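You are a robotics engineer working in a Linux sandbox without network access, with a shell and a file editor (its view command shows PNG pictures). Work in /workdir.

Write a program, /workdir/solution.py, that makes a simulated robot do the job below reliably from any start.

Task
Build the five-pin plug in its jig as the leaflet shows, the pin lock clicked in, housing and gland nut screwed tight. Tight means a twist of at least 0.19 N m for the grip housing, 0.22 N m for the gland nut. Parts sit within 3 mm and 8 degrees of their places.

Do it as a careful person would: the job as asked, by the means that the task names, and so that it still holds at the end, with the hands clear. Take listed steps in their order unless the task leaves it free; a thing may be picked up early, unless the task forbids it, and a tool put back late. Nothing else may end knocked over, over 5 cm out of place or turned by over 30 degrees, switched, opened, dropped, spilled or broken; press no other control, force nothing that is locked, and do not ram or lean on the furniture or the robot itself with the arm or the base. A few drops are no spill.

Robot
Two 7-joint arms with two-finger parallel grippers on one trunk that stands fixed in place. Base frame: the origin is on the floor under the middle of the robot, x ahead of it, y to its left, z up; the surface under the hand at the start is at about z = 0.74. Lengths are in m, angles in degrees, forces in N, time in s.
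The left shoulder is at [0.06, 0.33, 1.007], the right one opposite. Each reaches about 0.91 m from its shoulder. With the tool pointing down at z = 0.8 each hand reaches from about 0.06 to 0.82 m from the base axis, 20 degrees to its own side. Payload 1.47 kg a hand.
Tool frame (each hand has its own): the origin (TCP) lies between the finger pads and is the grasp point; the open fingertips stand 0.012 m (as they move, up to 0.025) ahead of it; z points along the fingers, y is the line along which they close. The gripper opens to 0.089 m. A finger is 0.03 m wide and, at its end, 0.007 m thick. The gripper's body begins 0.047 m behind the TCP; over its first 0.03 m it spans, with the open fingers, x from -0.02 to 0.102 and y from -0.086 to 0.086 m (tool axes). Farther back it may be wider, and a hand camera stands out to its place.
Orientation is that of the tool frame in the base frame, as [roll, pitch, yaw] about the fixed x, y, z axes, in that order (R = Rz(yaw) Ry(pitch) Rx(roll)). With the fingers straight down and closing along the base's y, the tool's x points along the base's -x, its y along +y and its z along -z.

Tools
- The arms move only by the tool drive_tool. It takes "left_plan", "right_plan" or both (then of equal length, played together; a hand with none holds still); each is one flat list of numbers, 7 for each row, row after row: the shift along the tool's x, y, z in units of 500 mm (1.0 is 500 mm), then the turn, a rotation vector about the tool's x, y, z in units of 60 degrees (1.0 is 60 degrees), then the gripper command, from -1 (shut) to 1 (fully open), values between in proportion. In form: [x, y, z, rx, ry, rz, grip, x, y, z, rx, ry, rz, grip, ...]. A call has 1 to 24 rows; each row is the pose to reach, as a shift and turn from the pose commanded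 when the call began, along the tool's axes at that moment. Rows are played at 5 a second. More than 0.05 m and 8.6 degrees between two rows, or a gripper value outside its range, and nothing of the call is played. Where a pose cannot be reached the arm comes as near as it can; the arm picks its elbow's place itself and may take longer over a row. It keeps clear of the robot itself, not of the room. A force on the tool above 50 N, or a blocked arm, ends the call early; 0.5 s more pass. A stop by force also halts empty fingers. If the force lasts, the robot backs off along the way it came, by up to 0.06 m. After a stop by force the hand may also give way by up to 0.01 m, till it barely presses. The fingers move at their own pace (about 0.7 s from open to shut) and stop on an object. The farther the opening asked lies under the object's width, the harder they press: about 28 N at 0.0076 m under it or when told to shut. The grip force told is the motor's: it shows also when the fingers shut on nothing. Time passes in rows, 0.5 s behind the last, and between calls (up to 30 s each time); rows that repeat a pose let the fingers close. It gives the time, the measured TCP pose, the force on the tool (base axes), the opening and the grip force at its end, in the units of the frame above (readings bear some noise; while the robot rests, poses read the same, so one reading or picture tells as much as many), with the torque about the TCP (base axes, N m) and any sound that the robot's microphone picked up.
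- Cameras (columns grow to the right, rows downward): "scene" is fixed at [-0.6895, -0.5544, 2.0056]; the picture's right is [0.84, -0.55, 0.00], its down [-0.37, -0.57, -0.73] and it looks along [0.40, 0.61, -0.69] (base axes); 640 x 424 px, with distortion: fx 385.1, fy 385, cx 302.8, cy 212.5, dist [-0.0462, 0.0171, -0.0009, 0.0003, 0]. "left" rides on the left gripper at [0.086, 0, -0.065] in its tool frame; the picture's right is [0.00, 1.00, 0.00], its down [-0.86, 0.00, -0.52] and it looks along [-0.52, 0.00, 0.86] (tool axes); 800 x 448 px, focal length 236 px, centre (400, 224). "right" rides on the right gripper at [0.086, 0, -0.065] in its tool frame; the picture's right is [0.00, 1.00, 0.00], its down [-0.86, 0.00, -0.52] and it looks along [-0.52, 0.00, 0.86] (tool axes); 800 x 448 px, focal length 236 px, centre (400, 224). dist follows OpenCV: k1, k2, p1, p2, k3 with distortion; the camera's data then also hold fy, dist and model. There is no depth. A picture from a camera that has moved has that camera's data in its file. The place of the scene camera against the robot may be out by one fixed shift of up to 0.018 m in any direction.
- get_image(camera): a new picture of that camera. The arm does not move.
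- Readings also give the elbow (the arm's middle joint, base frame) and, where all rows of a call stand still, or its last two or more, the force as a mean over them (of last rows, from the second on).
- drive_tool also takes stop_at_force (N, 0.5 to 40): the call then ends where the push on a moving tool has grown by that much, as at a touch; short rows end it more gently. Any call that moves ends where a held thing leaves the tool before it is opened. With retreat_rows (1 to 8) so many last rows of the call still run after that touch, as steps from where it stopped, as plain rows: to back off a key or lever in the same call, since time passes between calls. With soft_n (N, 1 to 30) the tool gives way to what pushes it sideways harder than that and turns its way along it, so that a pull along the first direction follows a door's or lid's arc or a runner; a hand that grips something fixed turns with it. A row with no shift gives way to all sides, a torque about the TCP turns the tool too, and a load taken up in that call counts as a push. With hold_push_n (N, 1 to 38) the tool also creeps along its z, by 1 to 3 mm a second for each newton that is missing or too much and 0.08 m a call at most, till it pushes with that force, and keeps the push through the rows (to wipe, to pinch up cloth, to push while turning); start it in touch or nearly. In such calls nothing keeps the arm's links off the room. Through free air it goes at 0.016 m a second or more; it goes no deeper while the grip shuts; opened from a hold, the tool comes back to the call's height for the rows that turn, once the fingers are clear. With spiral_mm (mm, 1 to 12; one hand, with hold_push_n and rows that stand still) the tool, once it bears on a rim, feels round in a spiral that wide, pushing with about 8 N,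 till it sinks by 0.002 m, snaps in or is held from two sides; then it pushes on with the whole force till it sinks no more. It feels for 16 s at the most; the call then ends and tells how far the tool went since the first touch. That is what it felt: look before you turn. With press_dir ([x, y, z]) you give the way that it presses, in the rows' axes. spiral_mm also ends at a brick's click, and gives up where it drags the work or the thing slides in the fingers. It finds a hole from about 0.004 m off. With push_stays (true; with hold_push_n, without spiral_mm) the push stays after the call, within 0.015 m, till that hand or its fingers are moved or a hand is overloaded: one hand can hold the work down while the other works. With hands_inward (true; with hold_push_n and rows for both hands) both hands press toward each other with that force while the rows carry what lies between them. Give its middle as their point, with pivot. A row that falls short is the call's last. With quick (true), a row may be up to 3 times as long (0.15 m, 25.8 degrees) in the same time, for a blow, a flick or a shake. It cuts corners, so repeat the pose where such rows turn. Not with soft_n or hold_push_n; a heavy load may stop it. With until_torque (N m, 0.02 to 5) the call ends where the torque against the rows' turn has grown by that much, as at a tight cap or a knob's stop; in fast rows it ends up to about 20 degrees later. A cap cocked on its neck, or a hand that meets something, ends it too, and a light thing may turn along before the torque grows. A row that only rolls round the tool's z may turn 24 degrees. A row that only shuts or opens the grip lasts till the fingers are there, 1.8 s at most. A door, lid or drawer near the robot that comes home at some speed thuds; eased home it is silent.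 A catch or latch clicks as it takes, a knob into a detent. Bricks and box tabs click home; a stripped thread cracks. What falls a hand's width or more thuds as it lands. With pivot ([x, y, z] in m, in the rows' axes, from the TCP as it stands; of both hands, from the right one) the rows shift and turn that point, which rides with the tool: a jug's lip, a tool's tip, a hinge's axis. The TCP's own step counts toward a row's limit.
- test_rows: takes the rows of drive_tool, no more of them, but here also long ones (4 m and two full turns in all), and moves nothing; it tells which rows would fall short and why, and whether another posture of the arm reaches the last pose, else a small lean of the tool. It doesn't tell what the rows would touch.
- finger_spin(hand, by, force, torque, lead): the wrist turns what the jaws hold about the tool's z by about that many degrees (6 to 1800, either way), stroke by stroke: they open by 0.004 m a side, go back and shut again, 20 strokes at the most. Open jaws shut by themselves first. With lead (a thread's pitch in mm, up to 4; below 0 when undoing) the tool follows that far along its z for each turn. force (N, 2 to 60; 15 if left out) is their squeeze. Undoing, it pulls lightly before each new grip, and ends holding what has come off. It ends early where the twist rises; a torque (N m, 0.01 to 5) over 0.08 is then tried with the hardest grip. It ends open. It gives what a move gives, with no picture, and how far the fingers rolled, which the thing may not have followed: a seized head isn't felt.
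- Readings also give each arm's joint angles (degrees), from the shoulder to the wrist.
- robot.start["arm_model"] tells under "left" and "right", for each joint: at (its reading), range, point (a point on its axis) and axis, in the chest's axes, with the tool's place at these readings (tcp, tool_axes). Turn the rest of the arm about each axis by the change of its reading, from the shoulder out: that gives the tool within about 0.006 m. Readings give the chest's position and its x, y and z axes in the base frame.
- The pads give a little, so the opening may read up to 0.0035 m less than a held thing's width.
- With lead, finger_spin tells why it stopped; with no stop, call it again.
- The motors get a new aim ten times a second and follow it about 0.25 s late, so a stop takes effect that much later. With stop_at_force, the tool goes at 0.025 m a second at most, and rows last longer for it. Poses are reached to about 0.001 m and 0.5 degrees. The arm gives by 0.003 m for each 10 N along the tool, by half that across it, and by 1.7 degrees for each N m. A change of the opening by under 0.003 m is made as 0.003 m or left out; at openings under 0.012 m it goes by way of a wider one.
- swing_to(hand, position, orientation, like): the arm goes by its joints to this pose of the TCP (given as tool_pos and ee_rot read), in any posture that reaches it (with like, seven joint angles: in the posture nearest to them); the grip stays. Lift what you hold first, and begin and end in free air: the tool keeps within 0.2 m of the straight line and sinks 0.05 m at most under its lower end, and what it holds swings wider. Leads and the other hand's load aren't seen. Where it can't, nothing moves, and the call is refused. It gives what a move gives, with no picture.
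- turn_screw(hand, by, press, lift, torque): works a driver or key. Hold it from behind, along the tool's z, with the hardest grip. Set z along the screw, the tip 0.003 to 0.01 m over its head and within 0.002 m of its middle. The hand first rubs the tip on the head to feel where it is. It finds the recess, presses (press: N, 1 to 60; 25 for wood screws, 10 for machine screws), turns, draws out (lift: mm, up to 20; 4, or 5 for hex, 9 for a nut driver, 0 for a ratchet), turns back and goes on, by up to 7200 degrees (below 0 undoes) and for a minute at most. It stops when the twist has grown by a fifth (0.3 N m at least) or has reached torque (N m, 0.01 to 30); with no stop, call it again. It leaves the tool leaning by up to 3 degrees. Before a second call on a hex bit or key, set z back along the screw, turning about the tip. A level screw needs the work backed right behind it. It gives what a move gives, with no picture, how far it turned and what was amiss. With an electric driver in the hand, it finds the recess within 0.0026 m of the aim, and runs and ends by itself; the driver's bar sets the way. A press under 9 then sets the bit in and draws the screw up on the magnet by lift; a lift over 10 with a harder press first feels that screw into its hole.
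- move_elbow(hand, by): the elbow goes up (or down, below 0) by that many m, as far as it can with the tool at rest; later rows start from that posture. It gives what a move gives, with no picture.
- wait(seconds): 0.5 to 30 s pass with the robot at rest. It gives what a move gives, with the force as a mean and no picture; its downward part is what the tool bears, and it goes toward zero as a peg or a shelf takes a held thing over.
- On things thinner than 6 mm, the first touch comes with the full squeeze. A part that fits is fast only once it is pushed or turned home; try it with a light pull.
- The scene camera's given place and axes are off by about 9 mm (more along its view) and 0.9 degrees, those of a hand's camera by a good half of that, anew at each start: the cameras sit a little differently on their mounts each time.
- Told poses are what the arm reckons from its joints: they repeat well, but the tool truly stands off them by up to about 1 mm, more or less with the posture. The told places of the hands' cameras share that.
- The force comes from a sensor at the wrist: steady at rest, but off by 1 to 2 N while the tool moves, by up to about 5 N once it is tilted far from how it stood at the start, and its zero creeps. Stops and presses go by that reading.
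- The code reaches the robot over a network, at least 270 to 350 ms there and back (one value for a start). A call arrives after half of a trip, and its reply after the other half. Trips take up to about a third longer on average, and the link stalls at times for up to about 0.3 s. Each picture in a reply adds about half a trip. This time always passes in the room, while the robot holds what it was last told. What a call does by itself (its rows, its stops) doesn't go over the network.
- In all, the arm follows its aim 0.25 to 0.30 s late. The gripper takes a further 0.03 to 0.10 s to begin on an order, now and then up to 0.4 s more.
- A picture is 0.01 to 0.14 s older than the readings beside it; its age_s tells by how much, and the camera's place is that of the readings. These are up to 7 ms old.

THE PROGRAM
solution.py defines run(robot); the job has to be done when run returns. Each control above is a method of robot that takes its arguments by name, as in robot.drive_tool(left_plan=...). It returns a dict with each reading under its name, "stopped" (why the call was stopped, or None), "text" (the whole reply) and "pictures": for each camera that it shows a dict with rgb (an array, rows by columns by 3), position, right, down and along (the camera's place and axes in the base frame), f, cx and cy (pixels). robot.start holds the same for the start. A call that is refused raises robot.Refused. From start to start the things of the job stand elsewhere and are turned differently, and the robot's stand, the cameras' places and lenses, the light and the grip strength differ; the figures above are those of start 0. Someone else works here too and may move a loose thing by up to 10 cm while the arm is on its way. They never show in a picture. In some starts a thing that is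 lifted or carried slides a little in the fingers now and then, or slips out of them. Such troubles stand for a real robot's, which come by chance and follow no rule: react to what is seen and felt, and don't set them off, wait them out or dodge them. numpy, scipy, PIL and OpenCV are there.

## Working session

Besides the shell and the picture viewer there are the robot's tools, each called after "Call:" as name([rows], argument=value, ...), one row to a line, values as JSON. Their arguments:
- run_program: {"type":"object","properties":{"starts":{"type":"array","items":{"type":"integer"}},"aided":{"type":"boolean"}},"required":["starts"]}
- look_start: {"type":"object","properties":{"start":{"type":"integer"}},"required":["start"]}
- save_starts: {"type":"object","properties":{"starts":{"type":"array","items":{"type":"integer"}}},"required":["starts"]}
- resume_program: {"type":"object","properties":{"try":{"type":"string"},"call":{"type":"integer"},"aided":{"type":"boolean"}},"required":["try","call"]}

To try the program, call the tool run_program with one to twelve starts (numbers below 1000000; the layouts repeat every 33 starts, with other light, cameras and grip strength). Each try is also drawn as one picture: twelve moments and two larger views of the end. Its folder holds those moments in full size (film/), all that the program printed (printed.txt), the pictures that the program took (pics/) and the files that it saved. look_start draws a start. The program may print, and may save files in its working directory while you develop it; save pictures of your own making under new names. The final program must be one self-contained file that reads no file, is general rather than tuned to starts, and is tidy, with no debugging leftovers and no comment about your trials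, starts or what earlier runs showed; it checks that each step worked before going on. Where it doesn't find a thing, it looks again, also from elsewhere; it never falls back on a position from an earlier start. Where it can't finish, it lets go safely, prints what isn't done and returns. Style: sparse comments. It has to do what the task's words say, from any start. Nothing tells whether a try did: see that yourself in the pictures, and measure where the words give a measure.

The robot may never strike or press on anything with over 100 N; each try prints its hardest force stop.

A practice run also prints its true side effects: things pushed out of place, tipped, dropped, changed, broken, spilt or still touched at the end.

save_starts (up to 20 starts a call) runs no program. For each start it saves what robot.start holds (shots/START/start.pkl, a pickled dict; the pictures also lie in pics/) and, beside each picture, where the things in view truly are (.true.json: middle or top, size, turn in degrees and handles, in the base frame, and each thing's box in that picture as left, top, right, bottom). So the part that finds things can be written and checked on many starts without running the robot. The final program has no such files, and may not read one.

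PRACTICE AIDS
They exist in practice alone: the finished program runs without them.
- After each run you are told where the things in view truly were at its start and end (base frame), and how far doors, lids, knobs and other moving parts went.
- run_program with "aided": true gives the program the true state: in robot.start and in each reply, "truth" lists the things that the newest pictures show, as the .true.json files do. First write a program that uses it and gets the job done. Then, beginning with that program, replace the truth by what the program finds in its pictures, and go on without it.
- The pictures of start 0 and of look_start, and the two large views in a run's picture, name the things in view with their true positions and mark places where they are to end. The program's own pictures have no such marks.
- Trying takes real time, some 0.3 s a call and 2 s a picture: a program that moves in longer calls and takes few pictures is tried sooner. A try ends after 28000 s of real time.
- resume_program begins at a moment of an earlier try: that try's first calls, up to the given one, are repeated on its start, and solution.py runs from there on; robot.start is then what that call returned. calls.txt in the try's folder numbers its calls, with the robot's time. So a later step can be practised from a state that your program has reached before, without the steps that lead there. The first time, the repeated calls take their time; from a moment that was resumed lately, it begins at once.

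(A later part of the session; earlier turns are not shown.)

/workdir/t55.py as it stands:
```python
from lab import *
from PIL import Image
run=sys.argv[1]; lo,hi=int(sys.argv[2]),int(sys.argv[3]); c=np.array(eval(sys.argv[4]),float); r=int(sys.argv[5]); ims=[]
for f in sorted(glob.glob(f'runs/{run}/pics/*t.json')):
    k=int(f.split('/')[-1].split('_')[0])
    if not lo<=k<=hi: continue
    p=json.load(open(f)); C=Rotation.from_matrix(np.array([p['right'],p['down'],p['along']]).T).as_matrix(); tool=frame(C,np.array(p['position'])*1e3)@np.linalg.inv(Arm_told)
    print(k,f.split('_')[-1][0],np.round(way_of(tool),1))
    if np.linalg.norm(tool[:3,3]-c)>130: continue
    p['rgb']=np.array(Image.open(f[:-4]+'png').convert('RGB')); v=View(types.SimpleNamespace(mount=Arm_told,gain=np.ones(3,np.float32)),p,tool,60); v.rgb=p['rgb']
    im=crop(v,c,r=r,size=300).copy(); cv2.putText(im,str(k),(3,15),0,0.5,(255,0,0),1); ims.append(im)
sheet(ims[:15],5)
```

Call:
run_program(starts=[258,259,260,261,262,263,264,265,266,267,268,269])

```text
start 258: the program ran to its end; ended at 1033 s after 438 calls; force stops 0; side effects: none; picture: runs/064_start258/film.png
truly, at the start (base frame, m): front shell middle [0.744, 0.468, 0.774], turned -151.0 degrees; brass pin middle [0.7, 0.37, 0.783], turned -90.0 degrees; brass pin middle [0.7, 0.34, 0.783], turned -90.0 degrees; green-banded earth pin middle [0.7, 0.31, 0.785], turned -90.0 degrees; brass pin middle [0.7, 0.28, 0.783], turned -90.0 degrees; brass pin middle [0.7, 0.25, 0.783], turned -90.0 degrees; cord seal middle [0.74, -0.18, 0.75], turned -5.0 degrees; clamp ring middle [0.748, 0.027, 0.747], turned 29.0 degrees; pin lock middle [0.751, 0.126, 0.76], turned 15.0 degrees; grip housing middle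 [0.631, -0.109, 0.766], turned 132.0 degrees; gland nut middle [0.492, -0.199, 0.756], turned 157.0 degrees
truly, at the end (base frame, m): front shell middle [0.628, 0.1, 0.786], turned -91.0 degrees; cord seal middle [0.63, 0.1, 0.908], turned 17.0 degrees; grip housing middle [0.63, 0.1, 0.855], turned -50.0 degrees; gland nut middle [0.63, 0.1, 0.909], turned 145.0 degrees; scrap tray middle [0.64, -0.58, 0.755], turned -90.0 degrees; wheel guard middle [0.63, -0.84, 0.864], turned -90.0 degrees
While putting in the front shell: the front shell slipped out of the fingers

start 259: the program ran to its end; ended at 1106 s after 448 calls; force stops 0; side effects: none; picture: runs/064_start259/film.png
truly, at the start (base frame, m): front shell middle [0.854, 0.293, 0.774], turned 58.0 degrees; brass pin middle [0.75, 0.27, 0.783], turned -90.0 degrees; brass pin middle [0.75, 0.24, 0.783], turned -90.0 degrees; green-banded earth pin middle [0.75, 0.21, 0.785], turned -90.0 degrees; brass pin middle [0.75, 0.18, 0.783], turned -90.0 degrees; brass pin middle [0.75, 0.15, 0.783], turned -90.0 degrees; cord seal middle [0.58, 0.012, 0.75], turned 17.0 degrees; clamp ring middle [0.763, -0.1, 0.747], turned -63.0 degrees; pin lock middle [0.703, -0.215, 0.76], turned -172.0 degrees; grip housing middle [0.479, -0.288, 0.766], turned 47.0 degrees; gland nut middle [0.572, 0.075, 0.756], turned -131.0 degrees
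truly, at the end (base frame, m): front shell middle [0.678, 0.0, 0.786], turned -89.0 degrees; clamp ring middle [0.68, 0.001, 0.914], turned -60.0 degrees; grip housing middle [0.68, 0.0, 0.855], turned -77.0 degrees; gland nut middle [0.68, 0.0, 0.909], turned -177.0 degrees

start 260: the program ran to its end; ended at 1062 s after 427 calls; force stops 0; side effects: none; picture: runs/064_start260/film.png
truly, at the start (base frame, m): front shell middle [0.627, 0.245, 0.774], turned -59.0 degrees; brass pin middle [0.7, 0.22, 0.783], turned -90.0 degrees; brass pin middle [0.7, 0.19, 0.783], turned -90.0 degrees; green-banded earth pin middle [0.7, 0.16, 0.785], turned -90.0 degrees; brass pin middle [0.7, 0.13, 0.783], turned -90.0 degrees; brass pin middle [0.7, 0.1, 0.783], turned -90.0 degrees; cord seal middle [0.759, -0.247, 0.75], turned -173.0 degrees; clamp ring middle [0.649, -0.285, 0.747], turned 75.0 degrees; pin lock middle [0.735, -0.157, 0.76], turned 100.0 degrees; grip housing middle [0.726, -0.458, 0.766], turned -4.0 degrees; gland nut middle [0.612, -0.418, 0.756], turned 75.0 degrees; two-way adapter middle [0.568, 0.821, 0.749], turned 10.0 degrees; brown mailer right inner wall middle [0.483, 0.956, 0.741], turned to 0.0 degrees (shut 90.0, open 0.0)
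truly, at the end (base frame, m): front shell middle [0.628, -0.05, 0.786], turned -89.0 degrees; brass pin middle [0.625, -0.036, 0.797], turned -82.0 degrees; brass pin middle [0.642, -0.041, 0.797], turned -90.0 degrees; green-banded earth pin middle [0.615, -0.051, 0.794], turned -24.0 degrees; brass pin middle [0.642, -0.059, 0.797], turned -118.0 degrees; brass pin middle [0.625, -0.064, 0.797], turned -90.0 degrees; clamp ring middle [0.631, -0.05, 0.914], turned 97.0 degrees; pin lock middle [0.63, -0.05, 0.833], turned -89.0 degrees; grip housing middle [0.63, -0.05, 0.855], turned 27.0 degrees; gland nut middle [0.63, -0.05, 0.909], turned 82.0 degrees; two-way adapter middle [0.568, 0.821, 0.749], turned 10.0 degrees; scrap tray middle [0.64, -0.73, 0.755], turned -90.0 degrees
truly, parts that move: brown mailer right inner wall turns from 90 (shut) to 0 (open) degrees: 0 at the start, 0 to 0 on the way, 0 at the end

start 261: the program ran to its end; ended at 1200 s after 504 calls; force stops 0; side effects: none; picture: runs/064_start261/film.png
truly, at the start (base frame, m): front shell middle [0.588, 0.203, 0.774], turned -91.0 degrees; brass pin middle [0.75, 0.22, 0.783], turned -90.0 degrees; brass pin middle [0.75, 0.19, 0.783], turned -90.0 degrees; green-banded earth pin middle [0.75, 0.16, 0.785], turned -90.0 degrees; brass pin middle [0.75, 0.13, 0.783], turned -90.0 degrees; brass pin middle [0.75, 0.1, 0.783], turned -90.0 degrees; cord seal middle [0.576, -0.059, 0.75], turned 82.0 degrees; clamp ring middle [0.725, -0.189, 0.747], turned 33.0 degrees; pin lock middle [0.72, -0.277, 0.76], turned -176.0 degrees; grip housing middle [0.793, -0.077, 0.766], turned 98.0 degrees; gland nut middle [0.713, -0.347, 0.756], turned -101.0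 degrees; two-way adapter middle [0.618, 0.821, 0.749], turned 10.0 degrees
truly, at the end (base frame, m): front shell middle [0.678, -0.05, 0.786], turned -88.0 degrees; grip housing middle [0.68, -0.05, 0.855], turned -149.0 degrees; gland nut middle [0.68, -0.05, 0.909], turned -105.0 degrees
While putting in the brass pin: the brass pin slipped out of the fingers
While putting in the gland nut: the gland nut slipped out of the fingers

start 262: the program ran to its end; ended at 1213 s after 513 calls; force stops 0; side effects: none; picture: runs/064_start262/film.png
truly, at the start (base frame, m): front shell middle [0.646, -0.113, 0.774], turned -116.0 degrees; brass pin middle [0.7, 0.27, 0.783], turned -90.0 degrees; brass pin middle [0.7, 0.24, 0.783], turned -90.0 degrees; green-banded earth pin middle [0.7, 0.21, 0.785], turned -90.0 degrees; brass pin middle [0.7, 0.18, 0.783], turned -90.0 degrees; brass pin middle [0.7, 0.15, 0.783], turned -90.0 degrees; cord seal middle [0.604, -0.278, 0.75], turned 122.0 degrees; clamp ring middle [0.509, 0.039, 0.747], turned -26.0 degrees; pin lock middle [0.421, 0.142, 0.76], turned 31.0 degrees; grip housing middle [0.677, -0.357, 0.766], turned 160.0 degrees; gland nut middle [0.74, -0.012, 0.756], turned 97.0 degrees; scrap tray middle [0.64, -0.68, 0.755], turned -90.0 degrees; wheel guard middle [0.63, -0.94, 0.864], turned -90.0 degrees; new wheel middle [0.63, -0.94, 0.801], turned -90.0 degrees
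truly, at the end (base frame, m): front shell middle [0.628, 0.0, 0.786], turned -88.0 degrees; brass pin middle [0.625, 0.015, 0.797], turned -91.0 degrees; brass pin middle [0.642, 0.01, 0.797], turned -122.0 degrees; green-banded earth pin middle [0.615, 0.0, 0.794], turned -46.0 degrees; brass pin middle [0.643, -0.008, 0.797], turned -97.0 degrees; brass pin middle [0.626, -0.014, 0.797], turned -55.0 degrees; cord seal middle [0.63, 0.001, 0.908], turned 124.0 degrees; clamp ring middle [0.631, 0.001, 0.914], turned -25.0 degrees; pin lock middle [0.63, 0.0, 0.833], turned -88.0 degrees; grip housing middle [0.63, 0.0, 0.855], turned -54.0 degrees; gland nut middle [0.63, 0.0, 0.909], turned 84.0 degrees; scrap tray middle [0.64, -0.68, 0.755], turned -90.0 degrees
While putting in the brass pin: the brass pin slipped out of the fingers
While putting in the brass pin: the brass pin slipped out of the fingers

start 263: the program ran to its end; ended at 999 s after 411 calls; force stops 0; side effects: none; picture: runs/064_start263/film.png
truly, at the start (base frame, m): front shell middle [0.531, -0.13, 0.774], turned -132.0 degrees; brass pin middle [0.7, 0.17, 0.783], turned -90.0 degrees; brass pin middle [0.7, 0.14, 0.783], turned -90.0 degrees; green-banded earth pin middle [0.7, 0.11, 0.785], turned -90.0 degrees; brass pin middle [0.7, 0.08, 0.783], turned -90.0 degrees; brass pin middle [0.7, 0.05, 0.783], turned -90.0 degrees; cord seal middle [0.77, -0.315, 0.75], turned 61.0 degrees; clamp ring middle [0.703, -0.448, 0.747], turned 166.0 degrees; pin lock middle [0.502, -0.301, 0.76], turned 16.0 degrees; grip housing middle [0.673, -0.341, 0.766], turned 41.0 degrees; gland nut middle [0.674, -0.232, 0.756], turned -75.0 degrees; two-way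 adapter middle [0.568, 0.771, 0.749], turned 10.0 degrees; brown mailer right inner wall middle [0.483, 0.906, 0.741], turned to 0.0 degrees (shut 90.0, open 0.0); brown mailer right wall top middle [0.483, 0.94, 0.741], turned to 0.0 degrees (shut 90.0, open 0.0)
truly, at the end (base frame, m): front shell middle [0.628, -0.1, 0.786], turned -90.0 degrees; brass pin middle [0.625, -0.086, 0.797], turned -105.0 degrees; brass pin middle [0.642, -0.091, 0.797], turned -38.0 degrees; green-banded earth pin middle [0.614, -0.1, 0.794], turned -40.0 degrees; brass pin middle [0.642, -0.109, 0.797], turned -104.0 degrees; brass pin middle [0.625, -0.114, 0.797], turned -40.0 degrees; pin lock middle [0.63, -0.1, 0.833], turned -91.0 degrees; grip housing middle [0.63, -0.1, 0.855], turned -92.0 degrees; gland nut middle [0.63, -0.1, 0.909], turned -69.0 degrees; two-way adapter middle [0.568, 0.771, 0.749], turned 10.0 degrees
truly, parts that move: brown mailer right inner wall turns from 90 (shut) to 0 (open) degrees: 0 at the start, 0 to 0 on the way, 0 at the end; brown mailer right wall top turns from 90 (shut) to 0 (open) degrees: 0 at the start, 0 to 0 on the way, 0 at the end

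start 264: the program ran to its end; ended at 910 s after 385 calls; force stops 0; side effects: none; picture: runs/064_start264/film.png
truly, at the start (base frame, m): front shell middle [0.486, 0.105, 0.774], turned -165.0 degrees; brass pin middle [0.7, 0.37, 0.783], turned -90.0 degrees; brass pin middle [0.7, 0.34, 0.783], turned -90.0 degrees; green-banded earth pin middle [0.7, 0.31, 0.785], turned -90.0 degrees; brass pin middle [0.7, 0.28, 0.783], turned -90.0 degrees; brass pin middle [0.7, 0.25, 0.783], turned -90.0 degrees; cord seal middle [0.571, -0.288, 0.75], turned -40.0 degrees; clamp ring middle [0.811, -0.118, 0.747], turned -174.0 degrees; pin lock middle [0.758, -0.209, 0.76], turned -27.0 degrees; grip housing middle [0.496, -0.2, 0.766], turned -85.0 degrees; gland nut middle [0.626, -0.13, 0.756], turned -93.0 degrees
truly, at the end (base frame, m): front shell middle [0.628, 0.1, 0.786], turned -91.0 degrees; cord seal middle [0.631, 0.099, 0.908], turned 68.0 degrees; grip housing middle [0.63, 0.1, 0.855], turned 90.0 degrees; gland nut middle [0.63, 0.1, 0.909], turned -108.0 degrees; scrap tray middle [0.64, -0.58, 0.755], turned -90.0 degrees; wheel guard middle [0.63, -0.84, 0.864], turned -90.0 degrees

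start 265: the program ran to its end; ended at 1048 s after 418 calls; force stops 0; side effects: none; picture: runs/064_start265/film.png
truly, at the start (base frame, m): front shell middle [0.734, 0.049, 0.774], turned 21.0 degrees; brass pin middle [0.7, 0.27, 0.783], turned -90.0 degrees; brass pin middle [0.7, 0.24, 0.783], turned -90.0 degrees; green-banded earth pin middle [0.7, 0.21, 0.785], turned -90.0 degrees; brass pin middle [0.7, 0.18, 0.783], turned -90.0 degrees; brass pin middle [0.7, 0.15, 0.783], turned -90.0 degrees; cord seal middle [0.759, -0.334, 0.75], turned -8.0 degrees; clamp ring middle [0.432, -0.06, 0.747], turned -161.0 degrees; pin lock middle [0.667, -0.264, 0.76], turned -149.0 degrees; grip housing middle [0.421, -0.283, 0.766], turned -163.0 degrees; gland nut middle [0.617, 0.135, 0.756], turned 125.0 degrees
truly, at the end (base frame, m): front shell middle [0.628, 0.0, 0.786], turned -89.0 degrees; clamp ring middle [0.63, 0.001, 0.914], turned -161.0 degrees; grip housing middle [0.63, 0.0, 0.855], turned -158.0 degrees; gland nut middle [0.63, 0.0, 0.909], turned 89.0 degrees; scrap tray middle [0.64, -0.68, 0.755], turned -90.0 degrees

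start 266: the program ran to its end; ended at 977 s after 403 calls; force stops 0; side effects: none; picture: runs/064_start266/film.png
truly, at the start (base frame, m): front shell middle [0.49, 0.266, 0.774], turned 89.0 degrees; brass pin middle [0.7, 0.32, 0.783], turned -90.0 degrees; brass pin middle [0.7, 0.29, 0.783], turned -90.0 degrees; green-banded earth pin middle [0.7, 0.26, 0.785], turned -90.0 degrees; brass pin middle [0.7, 0.23, 0.783], turned -90.0 degrees; brass pin middle [0.7, 0.2, 0.783], turned -90.0 degrees; cord seal middle [0.528, 0.014, 0.75], turned 87.0 degrees; clamp ring middle [0.519, -0.122, 0.747], turned -135.0 degrees; pin lock middle [0.595, -0.211, 0.76], turned 35.0 degrees; grip housing middle [0.678, -0.062, 0.766], turned 21.0 degrees; gland nut middle [0.719, 0.08, 0.756], turned 155.0 degrees
truly, at the end (base frame, m): front shell middle [0.628, 0.05, 0.786], turned -90.0 degrees; cord seal middle [0.63, 0.05, 0.908], turned 79.0 degrees; grip housing middle [0.63, 0.05, 0.855], turned 125.0 degrees; gland nut middle [0.63, 0.05, 0.909], turned 132.0 degrees; scrap tray middle [0.64, -0.63, 0.755], turned -90.0 degrees

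start 267: the program ran to its end; ended at 1367 s after 561 calls; force stops 0; side effects: none; picture: runs/064_start267/film.png
truly, at the start (base frame, m): front shell middle [0.812, 0.22, 0.774], turned 19.0 degrees; brass pin middle [0.7, 0.17, 0.783], turned -90.0 degrees; brass pin middle [0.7, 0.14, 0.783], turned -90.0 degrees; green-banded earth pin middle [0.7, 0.11, 0.785], turned -90.0 degrees; brass pin middle [0.7, 0.08, 0.783], turned -90.0 degrees; brass pin middle [0.7, 0.05, 0.783], turned -90.0 degrees; cord seal middle [0.602, -0.249, 0.75], turned 71.0 degrees; clamp ring middle [0.645, -0.433, 0.747], turned -166.0 degrees; pin lock middle [0.563, -0.339, 0.76], turned -101.0 degrees; grip housing middle [0.749, -0.148, 0.766], turned 69.0 degrees; gland nut middle [0.753, -0.026, 0.756], turned -18.0 degrees; two-way adapter middle [0.568, 0.771, 0.749], turned 10.0 degrees; brown mailer right inner wall middle [0.483, 0.906, 0.741], turned to 0.0 degrees (shut 90.0, open 0.0); brown mailer right wall top middle [0.483, 0.94, 0.741], turned to 0.0 degrees (shut 90.0, open 0.0)
truly, at the end (base frame, m): front shell middle [0.628, -0.1, 0.786], turned -90.0 degrees; brass pin middle [0.625, -0.086, 0.797], turned -92.0 degrees; brass pin middle [0.642, -0.092, 0.797], turned -38.0 degrees; green-banded earth pin middle [0.615, -0.101, 0.794], turned -40.0 degrees; brass pin middle [0.642, -0.109, 0.797], turned -120.0 degrees; brass pin middle [0.626, -0.115, 0.797], turned -41.0 degrees; cord seal middle [0.63, -0.1, 0.908], turned 76.0 degrees; clamp ring middle [0.63, -0.101, 0.914], turned -140.0 degrees; pin lock middle [0.63, -0.1, 0.833], turned -90.0 degrees; grip housing middle [0.63, -0.1, 0.855], turned 94.0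 degrees; gland nut middle [0.63, -0.1, 0.909], turned 60.0 degrees; two-way adapter middle [0.568, 0.771, 0.749], turned 10.0 degrees
truly, parts that move: brown mailer right inner wall turns from 90 (shut) to 0 (open) degrees: 0 at the start, 0 to 0 on the way, 0 at the end; brown mailer right wall top turns from 90 (shut) to 0 (open) degrees: 0 at the start, 0 to 0 on the way, 0 at the end
While putting in the brass pin: the brass pin slipped out of the fingers
While putting in the brass pin: the brass pin slipped out of the fingers

start 268: the program ran to its end; ended at 981 s after 402 calls; force stops 0; side effects: none; picture: runs/064_start268/film.png
truly, at the start (base frame, m): front shell middle [0.791, 0.277, 0.774], turned 120.0 degrees; brass pin middle [0.7, 0.22, 0.783], turned -90.0 degrees; brass pin middle [0.7, 0.19, 0.783], turned -90.0 degrees; green-banded earth pin middle [0.7, 0.16, 0.785], turned -90.0 degrees; brass pin middle [0.7, 0.13, 0.783], turned -90.0 degrees; brass pin middle [0.7, 0.1, 0.783], turned -90.0 degrees; cord seal middle [0.709, -0.396, 0.75], turned -7.0 degrees; clamp ring middle [0.527, -0.337, 0.747], turned 72.0 degrees; pin lock middle [0.752, -0.007, 0.76], turned -54.0 degrees; grip housing middle [0.729, -0.107, 0.766], turned 115.0 degrees; gland nut middle [0.685, -0.333, 0.756], turned -21.0 degrees; two-way adapter middle [0.568, 0.821, 0.749], turned 10.0 degrees; brown mailer right inner wall middle [0.483, 0.956, 0.741], turned to 0.0 degrees (shut 90.0, open 0.0); brown mailer right wall top middle [0.483, 0.99, 0.741], turned to 0.0 degrees (shut 90.0, open 0.0)
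truly, at the end (base frame, m): front shell middle [0.628, -0.05, 0.786], turned -91.0 degrees; brass pin middle [0.642, -0.042, 0.797], turned -92.0 degrees; brass pin middle [0.642, -0.059, 0.797], turned -117.0 degrees; brass pin middle [0.626, -0.065, 0.797], turned -53.0 degrees; cord seal middle [0.63, -0.051, 0.908], turned 22.0 degrees; grip housing middle [0.63, -0.05, 0.855], turned 174.0 degrees; gland nut middle [0.63, -0.05, 0.909], turned 13.0 degrees; two-way adapter middle [0.568, 0.821, 0.749], turned 10.0 degrees
truly, parts that move: brown mailer right inner wall turns from 90 (shut) to 0 (open) degrees: 0 at the start, 0 to 0 on the way, 0 at the end; brown mailer right wall top turns from 90 (shut) to 0 (open) degrees: 0 at the start, 0 to 0 on the way, 0 at the end

start 269: the program ran to its end; ended at 1014 s after 403 calls; force stops 0; side effects: none; picture: runs/064_start269/film.png
truly, at the start (base frame, m): front shell middle [0.575, 0.182, 0.774], turned -47.0 degrees; brass pin middle [0.7, 0.27, 0.783], turned -90.0 degrees; brass pin middle [0.7, 0.24, 0.783], turned -90.0 degrees; green-banded earth pin middle [0.7, 0.21, 0.785], turned -90.0 degrees; brass pin middle [0.7, 0.18, 0.783], turned -90.0 degrees; brass pin middle [0.7, 0.15, 0.783], turned -90.0 degrees; cord seal middle [0.696, 0.071, 0.75], turned 35.0 degrees; clamp ring middle [0.629, -0.324, 0.747], turned -172.0 degrees; pin lock middle [0.703, -0.109, 0.76], turned 84.0 degrees; grip housing middle [0.585, -0.141, 0.766], turned 178.0 degrees; gland nut middle [0.672, -0.218, 0.756], turned 28.0 degrees
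truly, at the end (base frame, m): front shell middle [0.628, 0.0, 0.786], turned -88.0 degrees; cord seal middle [0.63, 0.001, 0.908], turned -23.0 degrees; clamp ring middle [0.63, 0.0, 0.914], turned -141.0 degrees; grip housing middle [0.63, 0.0, 0.855], turned 97.0 degrees; gland nut middle [0.63, 0.0, 0.909], turned 35.0 degrees
```

```bash
cd /workdir && cat verify.py; echo ----; cat nuts.py; python3 verify.py 064
```

```text
"""last look at the pins, the seal and the ring of each run"""
from lab import *
import re,os
from PIL import Image
ims=[]
for run in sorted(glob.glob(f'runs/{sys.argv[1]}_*')):
    P=[]
    for f in sorted(glob.glob(run+'/pics/*t.json')):
        if f.split('/')[-1][:3]=='000': continue
        p=json.load(open(f)); C=Rotation.from_matrix(np.array([p['right'],p['down'],p['along']]).T).as_matrix()
        T=frame(C,np.array(p['position'])*1e3)@np.linalg.inv(Arm_told); P.append((f,p,T,apply(T,np.array([8,0,75.]))))
    jig=np.round(P[-1][3]/10)*10
    def last(z,tol):
        c=[r for r in P if np.hypot(*(r[3]-jig)[:2])<20 and abs(r[3][2]-z)<tol]
        return c
    for c,z,r in ((last(847,3),830,42),(last(914.5,2.2),912,28)):
        c=c[-1] if z<900 else ([x for x in c if x[0]<P[-5][0]] or c)[-1]
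        f,p,T,_=c; p['rgb']=np.array(Image.open(f[:-4]+'png').convert('RGB'))
        v=View(types.SimpleNamespace(mount=Arm_told,gain=np.ones(3,np.float32)),p,T,70); v.rgb=p['rgb']
        im=crop(v,np.r_[jig[:2],z],r=r,size=190).copy(); cv2.putText(im,run[-3:],(3,15),0,0.5,(0,0,0),1); ims.append(im)
sheet(ims,8)
----
"""last look at the nut of each run"""
from lab import *
from PIL import Image
ims=[]
for run in sorted(sum((glob.glob(f'runs/{a}_*') for a in sys.argv[1:]),[])):
    f=sorted(glob.glob(run+'/pics/*t.json'))[-1]
    p=json.load(open(f)); C=Rotation.from_matrix(np.array([p['right'],p['down'],p['along']]).T).as_matrix()
    T=frame(C,np.array(p['position'])*1e3)@np.linalg.inv(Arm_told); jig=np.round(apply(T,np.array([8,0,75.]))/10)*10
    p['rgb']=np.array(Image.open(f[:-4]+'png').convert('RGB'))
    v=View(types.SimpleNamespace(mount=Arm_told,gain=np.ones(3,np.float32)),p,T,70); v.rgb=p['rgb']
    im=crop(v,np.r_[jig[:2],890],r=50,size=170).copy(); cv2.putText(im,run[-3:],(3,15),0,0.5,(0,0,0),1); ims.append(im)
sheet(ims,8)
```

View /workdir/v/m.png

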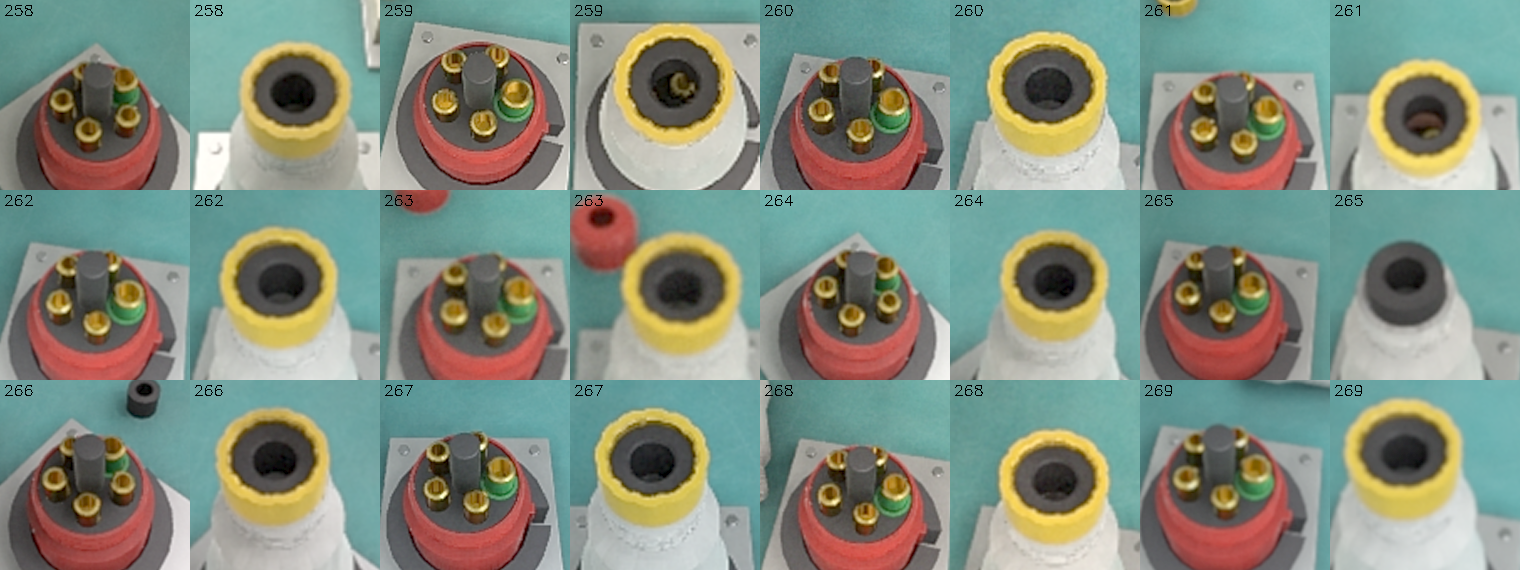

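Call:
run_program(starts=[270,271,272,273,274,275,276,277,278,279,280,281])

```text
start 270: the program ran to its end; ended at 947 s after 409 calls; force stops 0; side effects: none; picture: runs/065_start270/film.png
truly, at the start (base frame, m): front shell middle [0.782, -0.07, 0.774], turned 119.0 degrees; brass pin middle [0.75, 0.32, 0.783], turned -90.0 degrees; brass pin middle [0.75, 0.29, 0.783], turned -90.0 degrees; green-banded earth pin middle [0.75, 0.26, 0.785], turned -90.0 degrees; brass pin middle [0.75, 0.23, 0.783], turned -90.0 degrees; brass pin middle [0.75, 0.2, 0.783], turned -90.0 degrees; cord seal middle [0.657, -0.088, 0.75], turned -31.0 degrees; clamp ring middle [0.629, -0.272, 0.747], turned -99.0 degrees; pin lock middle [0.538, -0.08, 0.76], turned 100.0 degrees; grip housing middle [0.698, -0.214, 0.766], turned 95.0 degrees; gland nut middle [0.644, 0.207, 0.756], turned 85.0 degrees
truly, at the end (base frame, m): front shell middle [0.678, 0.05, 0.786], turned -90.0 degrees; cord seal middle [0.68, 0.051, 0.908], turned -30.0 degrees; grip housing middle [0.68, 0.05, 0.855], turned -92.0 degrees; gland nut middle [0.68, 0.05, 0.909], turned 55.0 degrees; scrap tray middle [0.69, -0.63, 0.755], turned -90.0 degrees

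start 271: the program ran to its end; ended at 978 s after 390 calls; force stops 0; side effects: none; picture: runs/065_start271/film.png
truly, at the start (base frame, m): front shell middle [0.601, -0.158, 0.774], turned 130.0 degrees; brass pin middle [0.7, 0.27, 0.783], turned -90.0 degrees; brass pin middle [0.7, 0.24, 0.783], turned -90.0 degrees; green-banded earth pin middle [0.7, 0.21, 0.785], turned -90.0 degrees; brass pin middle [0.7, 0.18, 0.783], turned -90.0 degrees; brass pin middle [0.7, 0.15, 0.783], turned -90.0 degrees; cord seal middle [0.576, -0.407, 0.75], turned -13.0 degrees; clamp ring middle [0.756, -0.274, 0.747], turned -78.0 degrees; pin lock middle [0.538, 0.133, 0.76], turned 147.0 degrees; grip housing middle [0.733, -0.059, 0.766], turned -105.0 degrees; gland nut middle [0.752, 0.099, 0.756], turned -157.0 degrees; two-way adapter middle [0.568, 0.871, 0.749], turned 10.0 degrees
truly, at the end (base frame, m): front shell middle [0.628, 0.0, 0.786], turned -89.0 degrees; clamp ring middle [0.63, 0.0, 0.914], turned -47.0 degrees; grip housing middle [0.63, 0.0, 0.855], turned 92.0 degrees; gland nut middle [0.63, 0.0, 0.909], turned -151.0 degrees; scrap tray middle [0.64, -0.68, 0.755], turned -90.0 degrees

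start 272: the program ran to its end; ended at 980 s after 406 calls; force stops 0; side effects: none; picture: runs/065_start272/film.png
truly, at the start (base frame, m): front shell middle [0.48, -0.052, 0.774], turned -173.0 degrees; brass pin middle [0.7, 0.17, 0.783], turned -90.0 degrees; brass pin middle [0.7, 0.14, 0.783], turned -90.0 degrees; green-banded earth pin middle [0.7, 0.11, 0.785], turned -90.0 degrees; brass pin middle [0.7, 0.08, 0.783], turned -90.0 degrees; brass pin middle [0.7, 0.05, 0.783], turned -90.0 degrees; cord seal middle [0.659, 0.009, 0.75], turned -37.0 degrees; clamp ring middle [0.506, -0.15, 0.747], turned 162.0 degrees; pin lock middle [0.481, -0.437, 0.76], turned -173.0 degrees; grip housing middle [0.592, -0.27, 0.766], turned 111.0 degrees; gland nut middle [0.756, -0.197, 0.756], turned 36.0 degrees
truly, at the end (base frame, m): front shell middle [0.628, -0.1, 0.786], turned -90.0 degrees; brass pin middle [0.625, -0.086, 0.797], turned -91.0 degrees; brass pin middle [0.642, -0.091, 0.797], turned -40.0 degrees; green-banded earth pin middle [0.615, -0.1, 0.794], turned -42.0 degrees; brass pin middle [0.642, -0.109, 0.797], turned -127.0 degrees; brass pin middle [0.625, -0.115, 0.797], turned -43.0 degrees; cord seal middle [0.63, -0.101, 0.908], turned -46.0 degrees; clamp ring middle [0.631, -0.1, 0.914], turned 162.0 degrees; pin lock middle [0.63, -0.1, 0.833], turned -90.0 degrees; grip housing middle [0.63, -0.1, 0.855], turned -89.0 degrees; gland nut middle [0.63, -0.1, 0.909], turned 21.0 degrees; two-way adapter middle [0.568, 0.771, 0.749], turned 10.0 degrees

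start 273: the program ran to its end; ended at 1028 s after 410 calls; force stops 0; side effects: none; picture: runs/065_start273/film.png
truly, at the start (base frame, m): front shell middle [0.509, 0.094, 0.774], turned -71.0 degrees; brass pin middle [0.7, 0.22, 0.783], turned -90.0 degrees; brass pin middle [0.7, 0.19, 0.783], turned -90.0 degrees; green-banded earth pin middle [0.7, 0.16, 0.785], turned -90.0 degrees; brass pin middle [0.7, 0.13, 0.783], turned -90.0 degrees; brass pin middle [0.7, 0.1, 0.783], turned -90.0 degrees; cord seal middle [0.505, -0.403, 0.75], turned -139.0 degrees; clamp ring middle [0.549, -0.23, 0.747], turned -166.0 degrees; pin lock middle [0.719, -0.319, 0.76], turned 112.0 degrees; grip housing middle [0.675, -0.46, 0.766], turned -20.0 degrees; gland nut middle [0.75, 0.017, 0.756], turned 176.0 degrees
truly, at the end (base frame, m): front shell middle [0.628, -0.05, 0.786], turned -89.0 degrees; clamp ring middle [0.63, -0.05, 0.914], turned -157.0 degrees; grip housing middle [0.63, -0.05, 0.855], turned 76.0 degrees; gland nut middle [0.63, -0.05, 0.909], turned 153.0 degrees; two-way adapter middle [0.568, 0.821, 0.749], turned 10.0 degrees; scrap tray middle [0.64, -0.73, 0.755], turned -90.0 degrees

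start 274: the program ran to its end; ended at 974 s after 402 calls; force stops 0; side effects: none; picture: runs/065_start274/film.png
truly, at the start (base frame, m): front shell middle [0.499, 0.043, 0.774], turned 80.0 degrees; brass pin middle [0.7, 0.27, 0.783], turned -90.0 degrees; brass pin middle [0.7, 0.24, 0.783], turned -90.0 degrees; green-banded earth pin middle [0.7, 0.21, 0.785], turned -90.0 degrees; brass pin middle [0.7, 0.18, 0.783], turned -90.0 degrees; brass pin middle [0.7, 0.15, 0.783], turned -90.0 degrees; cord seal middle [0.734, -0.269, 0.75], turned 79.0 degrees; clamp ring middle [0.609, -0.22, 0.747], turned -92.0 degrees; pin lock middle [0.731, 0.047, 0.76], turned -5.0 degrees; grip housing middle [0.844, -0.336, 0.766], turned -164.0 degrees; gland nut middle [0.653, -0.122, 0.756], turned -3.0 degrees; leaflet middle [0.876, 0.088, 0.873], turned -91.0 degrees
truly, at the end (base frame, m): front shell middle [0.628, -0.001, 0.786], turned -90.0 degrees; brass pin middle [0.642, 0.008, 0.797], turned -90.0 degrees; green-banded earth pin middle [0.615, -0.001, 0.794], turned -44.0 degrees; brass pin middle [0.642, -0.009, 0.797], turned -80.0 degrees; brass pin middle [0.625, -0.015, 0.797], turned -54.0 degrees; pin lock middle [0.63, -0.001, 0.833], turned -89.0 degrees; grip housing middle [0.63, -0.001, 0.855], turned 88.0 degrees; gland nut middle [0.63, -0.001, 0.909], turned -41.0 degrees; scrap tray middle [0.64, -0.68, 0.755], turned -90.0 degrees

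start 275: the program ran to its end; ended at 990 s after 397 calls; force stops 0; side effects: none; picture: runs/065_start275/film.png
truly, at the start (base frame, m): front shell middle [0.749, 0.092, 0.774], turned -2.0 degrees; brass pin middle [0.7, 0.27, 0.783], turned -90.0 degrees; brass pin middle [0.7, 0.24, 0.783], turned -90.0 degrees; green-banded earth pin middle [0.7, 0.21, 0.785], turned -90.0 degrees; brass pin middle [0.7, 0.18, 0.783], turned -90.0 degrees; brass pin middle [0.7, 0.15, 0.783], turned -90.0 degrees; cord seal middle [0.748, -0.23, 0.75], turned 52.0 degrees; clamp ring middle [0.521, -0.118, 0.747], turned -132.0 degrees; pin lock middle [0.418, -0.138, 0.76], turned -118.0 degrees; grip housing middle [0.636, -0.214, 0.766], turned -146.0 degrees; gland nut middle [0.763, -0.145, 0.756], turned 133.0 degrees; scrap tray middle [0.64, -0.68, 0.755], turned -90.0 degrees
truly, at the end (base frame, m): front shell middle [0.628, 0.0, 0.786], turned -88.0 degrees; brass pin middle [0.625, 0.015, 0.797], turned -90.0 degrees; brass pin middle [0.642, 0.01, 0.797], turned -87.0 degrees; green-banded earth pin middle [0.615, 0.0, 0.794], turned -37.0 degrees; brass pin middle [0.642, -0.008, 0.797], turned -92.0 degrees; brass pin middle [0.625, -0.014, 0.797], turned -49.0 degrees; cord seal middle [0.63, 0.0, 0.908], turned 46.0 degrees; clamp ring middle [0.63, 0.0, 0.914], turned -111.0 degrees; pin lock middle [0.63, 0.0, 0.833], turned -88.0 degrees; grip housing middle [0.63, 0.0, 0.855], turned 100.0 degrees; gland nut middle [0.63, 0.0, 0.909], turned 110.0 degrees; scrap tray middle [0.64, -0.68, 0.755], turned -90.0 degrees

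start 276: the program ran to its end; ended at 1239 s after 497 calls; force stops 0; side effects: none; picture: runs/065_start276/film.png
truly, at the start (base frame, m): front shell middle [0.533, 0.228, 0.774], turned -144.0 degrees; brass pin middle [0.7, 0.27, 0.783], turned -90.0 degrees; brass pin middle [0.7, 0.24, 0.783], turned -90.0 degrees; green-banded earth pin middle [0.7, 0.21, 0.785], turned -90.0 degrees; brass pin middle [0.7, 0.18, 0.783], turned -90.0 degrees; brass pin middle [0.7, 0.15, 0.783], turned -90.0 degrees; cord seal middle [0.543, -0.248, 0.75], turned -62.0 degrees; clamp ring middle [0.583, -0.386, 0.747], turned -119.0 degrees; pin lock middle [0.47, -0.195, 0.76], turned 18.0 degrees; grip housing middle [0.698, -0.324, 0.766], turned 23.0 degrees; gland nut middle [0.56, -0.132, 0.756], turned -116.0 degrees
truly, at the end (base frame, m): front shell middle [0.628, 0.0, 0.786], turned -89.0 degrees; clamp ring middle [0.63, 0.001, 0.914], turned -88.0 degrees; grip housing middle [0.63, 0.0, 0.855], turned 77.0 degrees; gland nut middle [0.63, 0.0, 0.909], turned -121.0 degrees; scrap tray middle [0.64, -0.68, 0.755], turned -90.0 degrees
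While putting in the brass pin: the brass pin slipped out of the fingers

start 277: the program ran to its end; ended at 1077 s after 420 calls; force stops 0; side effects: none; picture: runs/065_start277/film.png
truly, at the start (base frame, m): front shell middle [0.471, -0.012, 0.774], turned -32.0 degrees; brass pin middle [0.7, 0.22, 0.783], turned -90.0 degrees; brass pin middle [0.7, 0.19, 0.783], turned -90.0 degrees; green-banded earth pin middle [0.7, 0.16, 0.785], turned -90.0 degrees; brass pin middle [0.7, 0.13, 0.783], turned -90.0 degrees; brass pin middle [0.7, 0.1, 0.783], turned -90.0 degrees; cord seal middle [0.769, 0.052, 0.75], turned 55.0 degrees; clamp ring middle [0.741, -0.426, 0.747], turned -77.0 degrees; pin lock middle [0.586, 0.156, 0.76], turned 162.0 degrees; grip housing middle [0.738, -0.277, 0.766], turned 3.0 degrees; gland nut middle [0.594, -0.227, 0.756], turned -28.0 degrees
truly, at the end (base frame, m): front shell middle [0.628, -0.05, 0.786], turned -91.0 degrees; green-banded earth pin middle [0.615, -0.05, 0.794], turned -35.0 degrees; cord seal middle [0.63, -0.05, 0.908], turned 46.0 degrees; pin lock middle [0.63, -0.05, 0.833], turned -92.0 degrees; grip housing middle [0.63, -0.05, 0.855], turned 78.0 degrees; gland nut middle [0.63, -0.05, 0.909], turned -20.0 degrees; two-way adapter middle [0.568, 0.821, 0.749], turned 10.0 degrees; scrap tray middle [0.64, -0.73, 0.755], turned -90.0 degrees

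start 278: the program ran to its end; ended at 999 s after 404 calls; force stops 0; side effects: none; picture: runs/065_start278/film.png
truly, at the start (base frame, m): front shell middle [0.811, 0.292, 0.774], turned 47.0 degrees; brass pin middle [0.7, 0.27, 0.783], turned -90.0 degrees; brass pin middle [0.7, 0.24, 0.783], turned -90.0 degrees; green-banded earth pin middle [0.7, 0.21, 0.785], turned -90.0 degrees; brass pin middle [0.7, 0.18, 0.783], turned -90.0 degrees; brass pin middle [0.7, 0.15, 0.783], turned -90.0 degrees; cord seal middle [0.613, -0.273, 0.75], turned -94.0 degrees; clamp ring middle [0.755, -0.301, 0.747], turned -172.0 degrees; pin lock middle [0.485, -0.082, 0.76], turned -64.0 degrees; grip housing middle [0.739, -0.169, 0.766], turned 108.0 degrees; gland nut middle [0.591, -0.209, 0.756], turned -18.0 degrees; two-way adapter middle [0.568, 0.871, 0.749], turned 10.0 degrees
truly, at the end (base frame, m): front shell middle [0.628, 0.0, 0.786], turned -89.0 degrees; brass pin middle [0.625, 0.014, 0.797], turned -97.0 degrees; brass pin middle [0.642, 0.009, 0.797], turned -80.0 degrees; green-banded earth pin middle [0.615, 0.0, 0.794], turned -41.0 degrees; brass pin middle [0.643, -0.009, 0.797], turned -89.0 degrees; brass pin middle [0.626, -0.015, 0.797], turned -50.0 degrees; cord seal middle [0.63, -0.001, 0.908], turned -72.0 degrees; pin lock middle [0.63, 0.0, 0.833], turned -90.0 degrees; grip housing middle [0.63, 0.0, 0.855], turned -59.0 degrees; gland nut middle [0.63, 0.0, 0.909], turned -12.0 degrees; scrap tray middle [0.64, -0.68, 0.755], turned -90.0 degrees

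start 279: the program ran to its end; ended at 1000 s after 409 calls; force stops 0; side effects: none; picture: runs/065_start279/film.png
truly, at the start (base frame, m): front shell middle [0.523, 0.015, 0.774], turned -103.0 degrees; brass pin middle [0.75, 0.27, 0.783], turned -90.0 degrees; brass pin middle [0.75, 0.24, 0.783], turned -90.0 degrees; green-banded earth pin middle [0.75, 0.21, 0.785], turned -90.0 degrees; brass pin middle [0.75, 0.18, 0.783], turned -90.0 degrees; brass pin middle [0.75, 0.15, 0.783], turned -90.0 degrees; cord seal middle [0.682, 0.109, 0.75], turned -45.0 degrees; clamp ring middle [0.629, -0.091, 0.747], turned -14.0 degrees; pin lock middle [0.606, -0.242, 0.76], turned -114.0 degrees; grip housing middle [0.78, 0.047, 0.766], turned 71.0 degrees; gland nut middle [0.696, -0.348, 0.756], turned -172.0 degrees
truly, at the end (base frame, m): front shell middle [0.678, 0.0, 0.786], turned -89.0 degrees; cord seal middle [0.681, 0.001, 0.908], turned -164.0 degrees; clamp ring middle [0.681, 0.001, 0.914], turned -44.0 degrees; grip housing middle [0.68, 0.0, 0.855], turned -105.0 degrees; gland nut middle [0.68, 0.0, 0.909], turned -156.0 degrees

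start 280: the program ran to its end; ended at 1211 s after 541 calls; force stops 0; side effects: none; picture: runs/065_start280/film.png
truly, at the start (base frame, m): front shell middle [0.516, 0.105, 0.774], turned 129.0 degrees; brass pin middle [0.7, 0.27, 0.783], turned -90.0 degrees; brass pin middle [0.7, 0.24, 0.783], turned -90.0 degrees; green-banded earth pin middle [0.7, 0.21, 0.785], turned -90.0 degrees; brass pin middle [0.7, 0.18, 0.783], turned -90.0 degrees; brass pin middle [0.7, 0.15, 0.783], turned -90.0 degrees; cord seal middle [0.5, -0.121, 0.75], turned 175.0 degrees; clamp ring middle [0.558, -0.022, 0.747], turned -74.0 degrees; pin lock middle [0.732, -0.041, 0.76], turned 143.0 degrees; grip housing middle [0.598, -0.175, 0.766], turned 120.0 degrees; gland nut middle [0.504, -0.18, 0.756], turned -160.0 degrees
truly, at the end (base frame, m): front shell middle [0.628, 0.0, 0.786], turned -90.0 degrees; cord seal middle [0.63, 0.0, 0.908], turned 176.0 degrees; clamp ring middle [0.63, 0.0, 0.914], turned -57.0 degrees; grip housing middle [0.63, 0.0, 0.855], turned -79.0 degrees; gland nut middle [0.63, 0.0, 0.909], turned -164.0 degrees
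While putting in the brass pin: the brass pin slipped out of the fingers
While putting in the cord seal: the cord seal does not go in

start 281: the program ran to its end; ended at 1111 s after 489 calls; force stops 0; side effects: none; picture: runs/065_start281/film.png
truly, at the start (base frame, m): front shell middle [0.535, 0.274, 0.774], turned -95.0 degrees; brass pin middle [0.7, 0.32, 0.783], turned -90.0 degrees; brass pin middle [0.7, 0.29, 0.783], turned -90.0 degrees; green-banded earth pin middle [0.7, 0.26, 0.785], turned -90.0 degrees; brass pin middle [0.7, 0.23, 0.783], turned -90.0 degrees; brass pin middle [0.7, 0.2, 0.783], turned -90.0 degrees; cord seal middle [0.568, -0.073, 0.75], turned 145.0 degrees; clamp ring middle [0.594, -0.305, 0.747], turned 132.0 degrees; pin lock middle [0.465, -0.052, 0.76], turned -152.0 degrees; grip housing middle [0.642, -0.199, 0.766], turned 49.0 degrees; gland nut middle [0.726, 0.028, 0.756], turned 3.0 degrees
truly, at the end (base frame, m): front shell middle [0.628, 0.05, 0.786], turned -89.0 degrees; cord seal middle [0.63, 0.05, 0.908], turned 153.0 degrees; grip housing middle [0.63, 0.05, 0.855], turned -52.0 degrees; gland nut middle [0.63, 0.05, 0.909], turned -48.0 degrees; scrap tray middle [0.64, -0.63, 0.755], turned -90.0 degrees
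While putting in the brass pin: the brass pin slipped out of the fingers
While putting in the gland nut: the gland nut slipped out of the fingers
```

```bash
cd /workdir && python3 verify.py 065; cp v/m.png v/m1.png; python3 t55.py 065_start280 370 540 "(630,0,920)" 45 | awk '$3!=""' | head -30; python3 -c "
import cv2,numpy as np
a=cv2.imread('v/m1.png'); b=cv2.imread('v/m.png'); b=np.pad(b,((0,0),(0,a.shape[1]-b.shape[1]),(0,0))); cv2.imwrite('v/m.png',np.vstack([a,b]))"
```

```text
370 r [621.7   4.6 984.8 140.    0.   -0.1]
372 r [629.3  -8.1 985.4 -79.9   0.    0. ]
383 r [622.8   4.2 971.6 139.9  -0.1  -0.2]
385 r [630.5  -7.7 970.9 -80.    0.1  -0.2]
388 r [ 491.3 -121.9  850.8 -170.1   -0.1    0.1]
391 r [ 498.8 -120.5  820.3  -99.7    0.2    0.1]
400 r [ 628.8   -0.1  955.4 -100.2   -0.3    0. ]
418 r [ 627.     1.5  956.7 -100.1   -2.4    0. ]
448 r [ 630.9    1.8  956.9 -100.2   -2.4    0. ]
481 r [ 439.9  -18.8  819.6 -109.8   -2.2    0.2]
488 r [441.8 -28.8 852.  -70.    0.    0.3]
491 r [ 441.7  -18.6  820.8 -140.1    0.1    0.1]
500 r [ 629.    -0.2  955.4 -140.    -0.2    0. ]
508 r [622.7   5.  987.4 140.1  -0.1  -0.2]
510 r [630.1  -7.4 987.8 -80.1   0.2  -0. ]
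516 l [547.7 -49.9 846.8  70.   19.9   0.1]
519 l [545.8 -23.9 815.7  -0.1  35.2  -0.2]
527 l [429.7 -23.9 794.7  19.9  35.5   0.1]
537 r [433.5 -18.2 848.  150.    0.1   0.1]
540 r [ 441.6  -21.1  811.5 -140.3   -0.     0. ]
```

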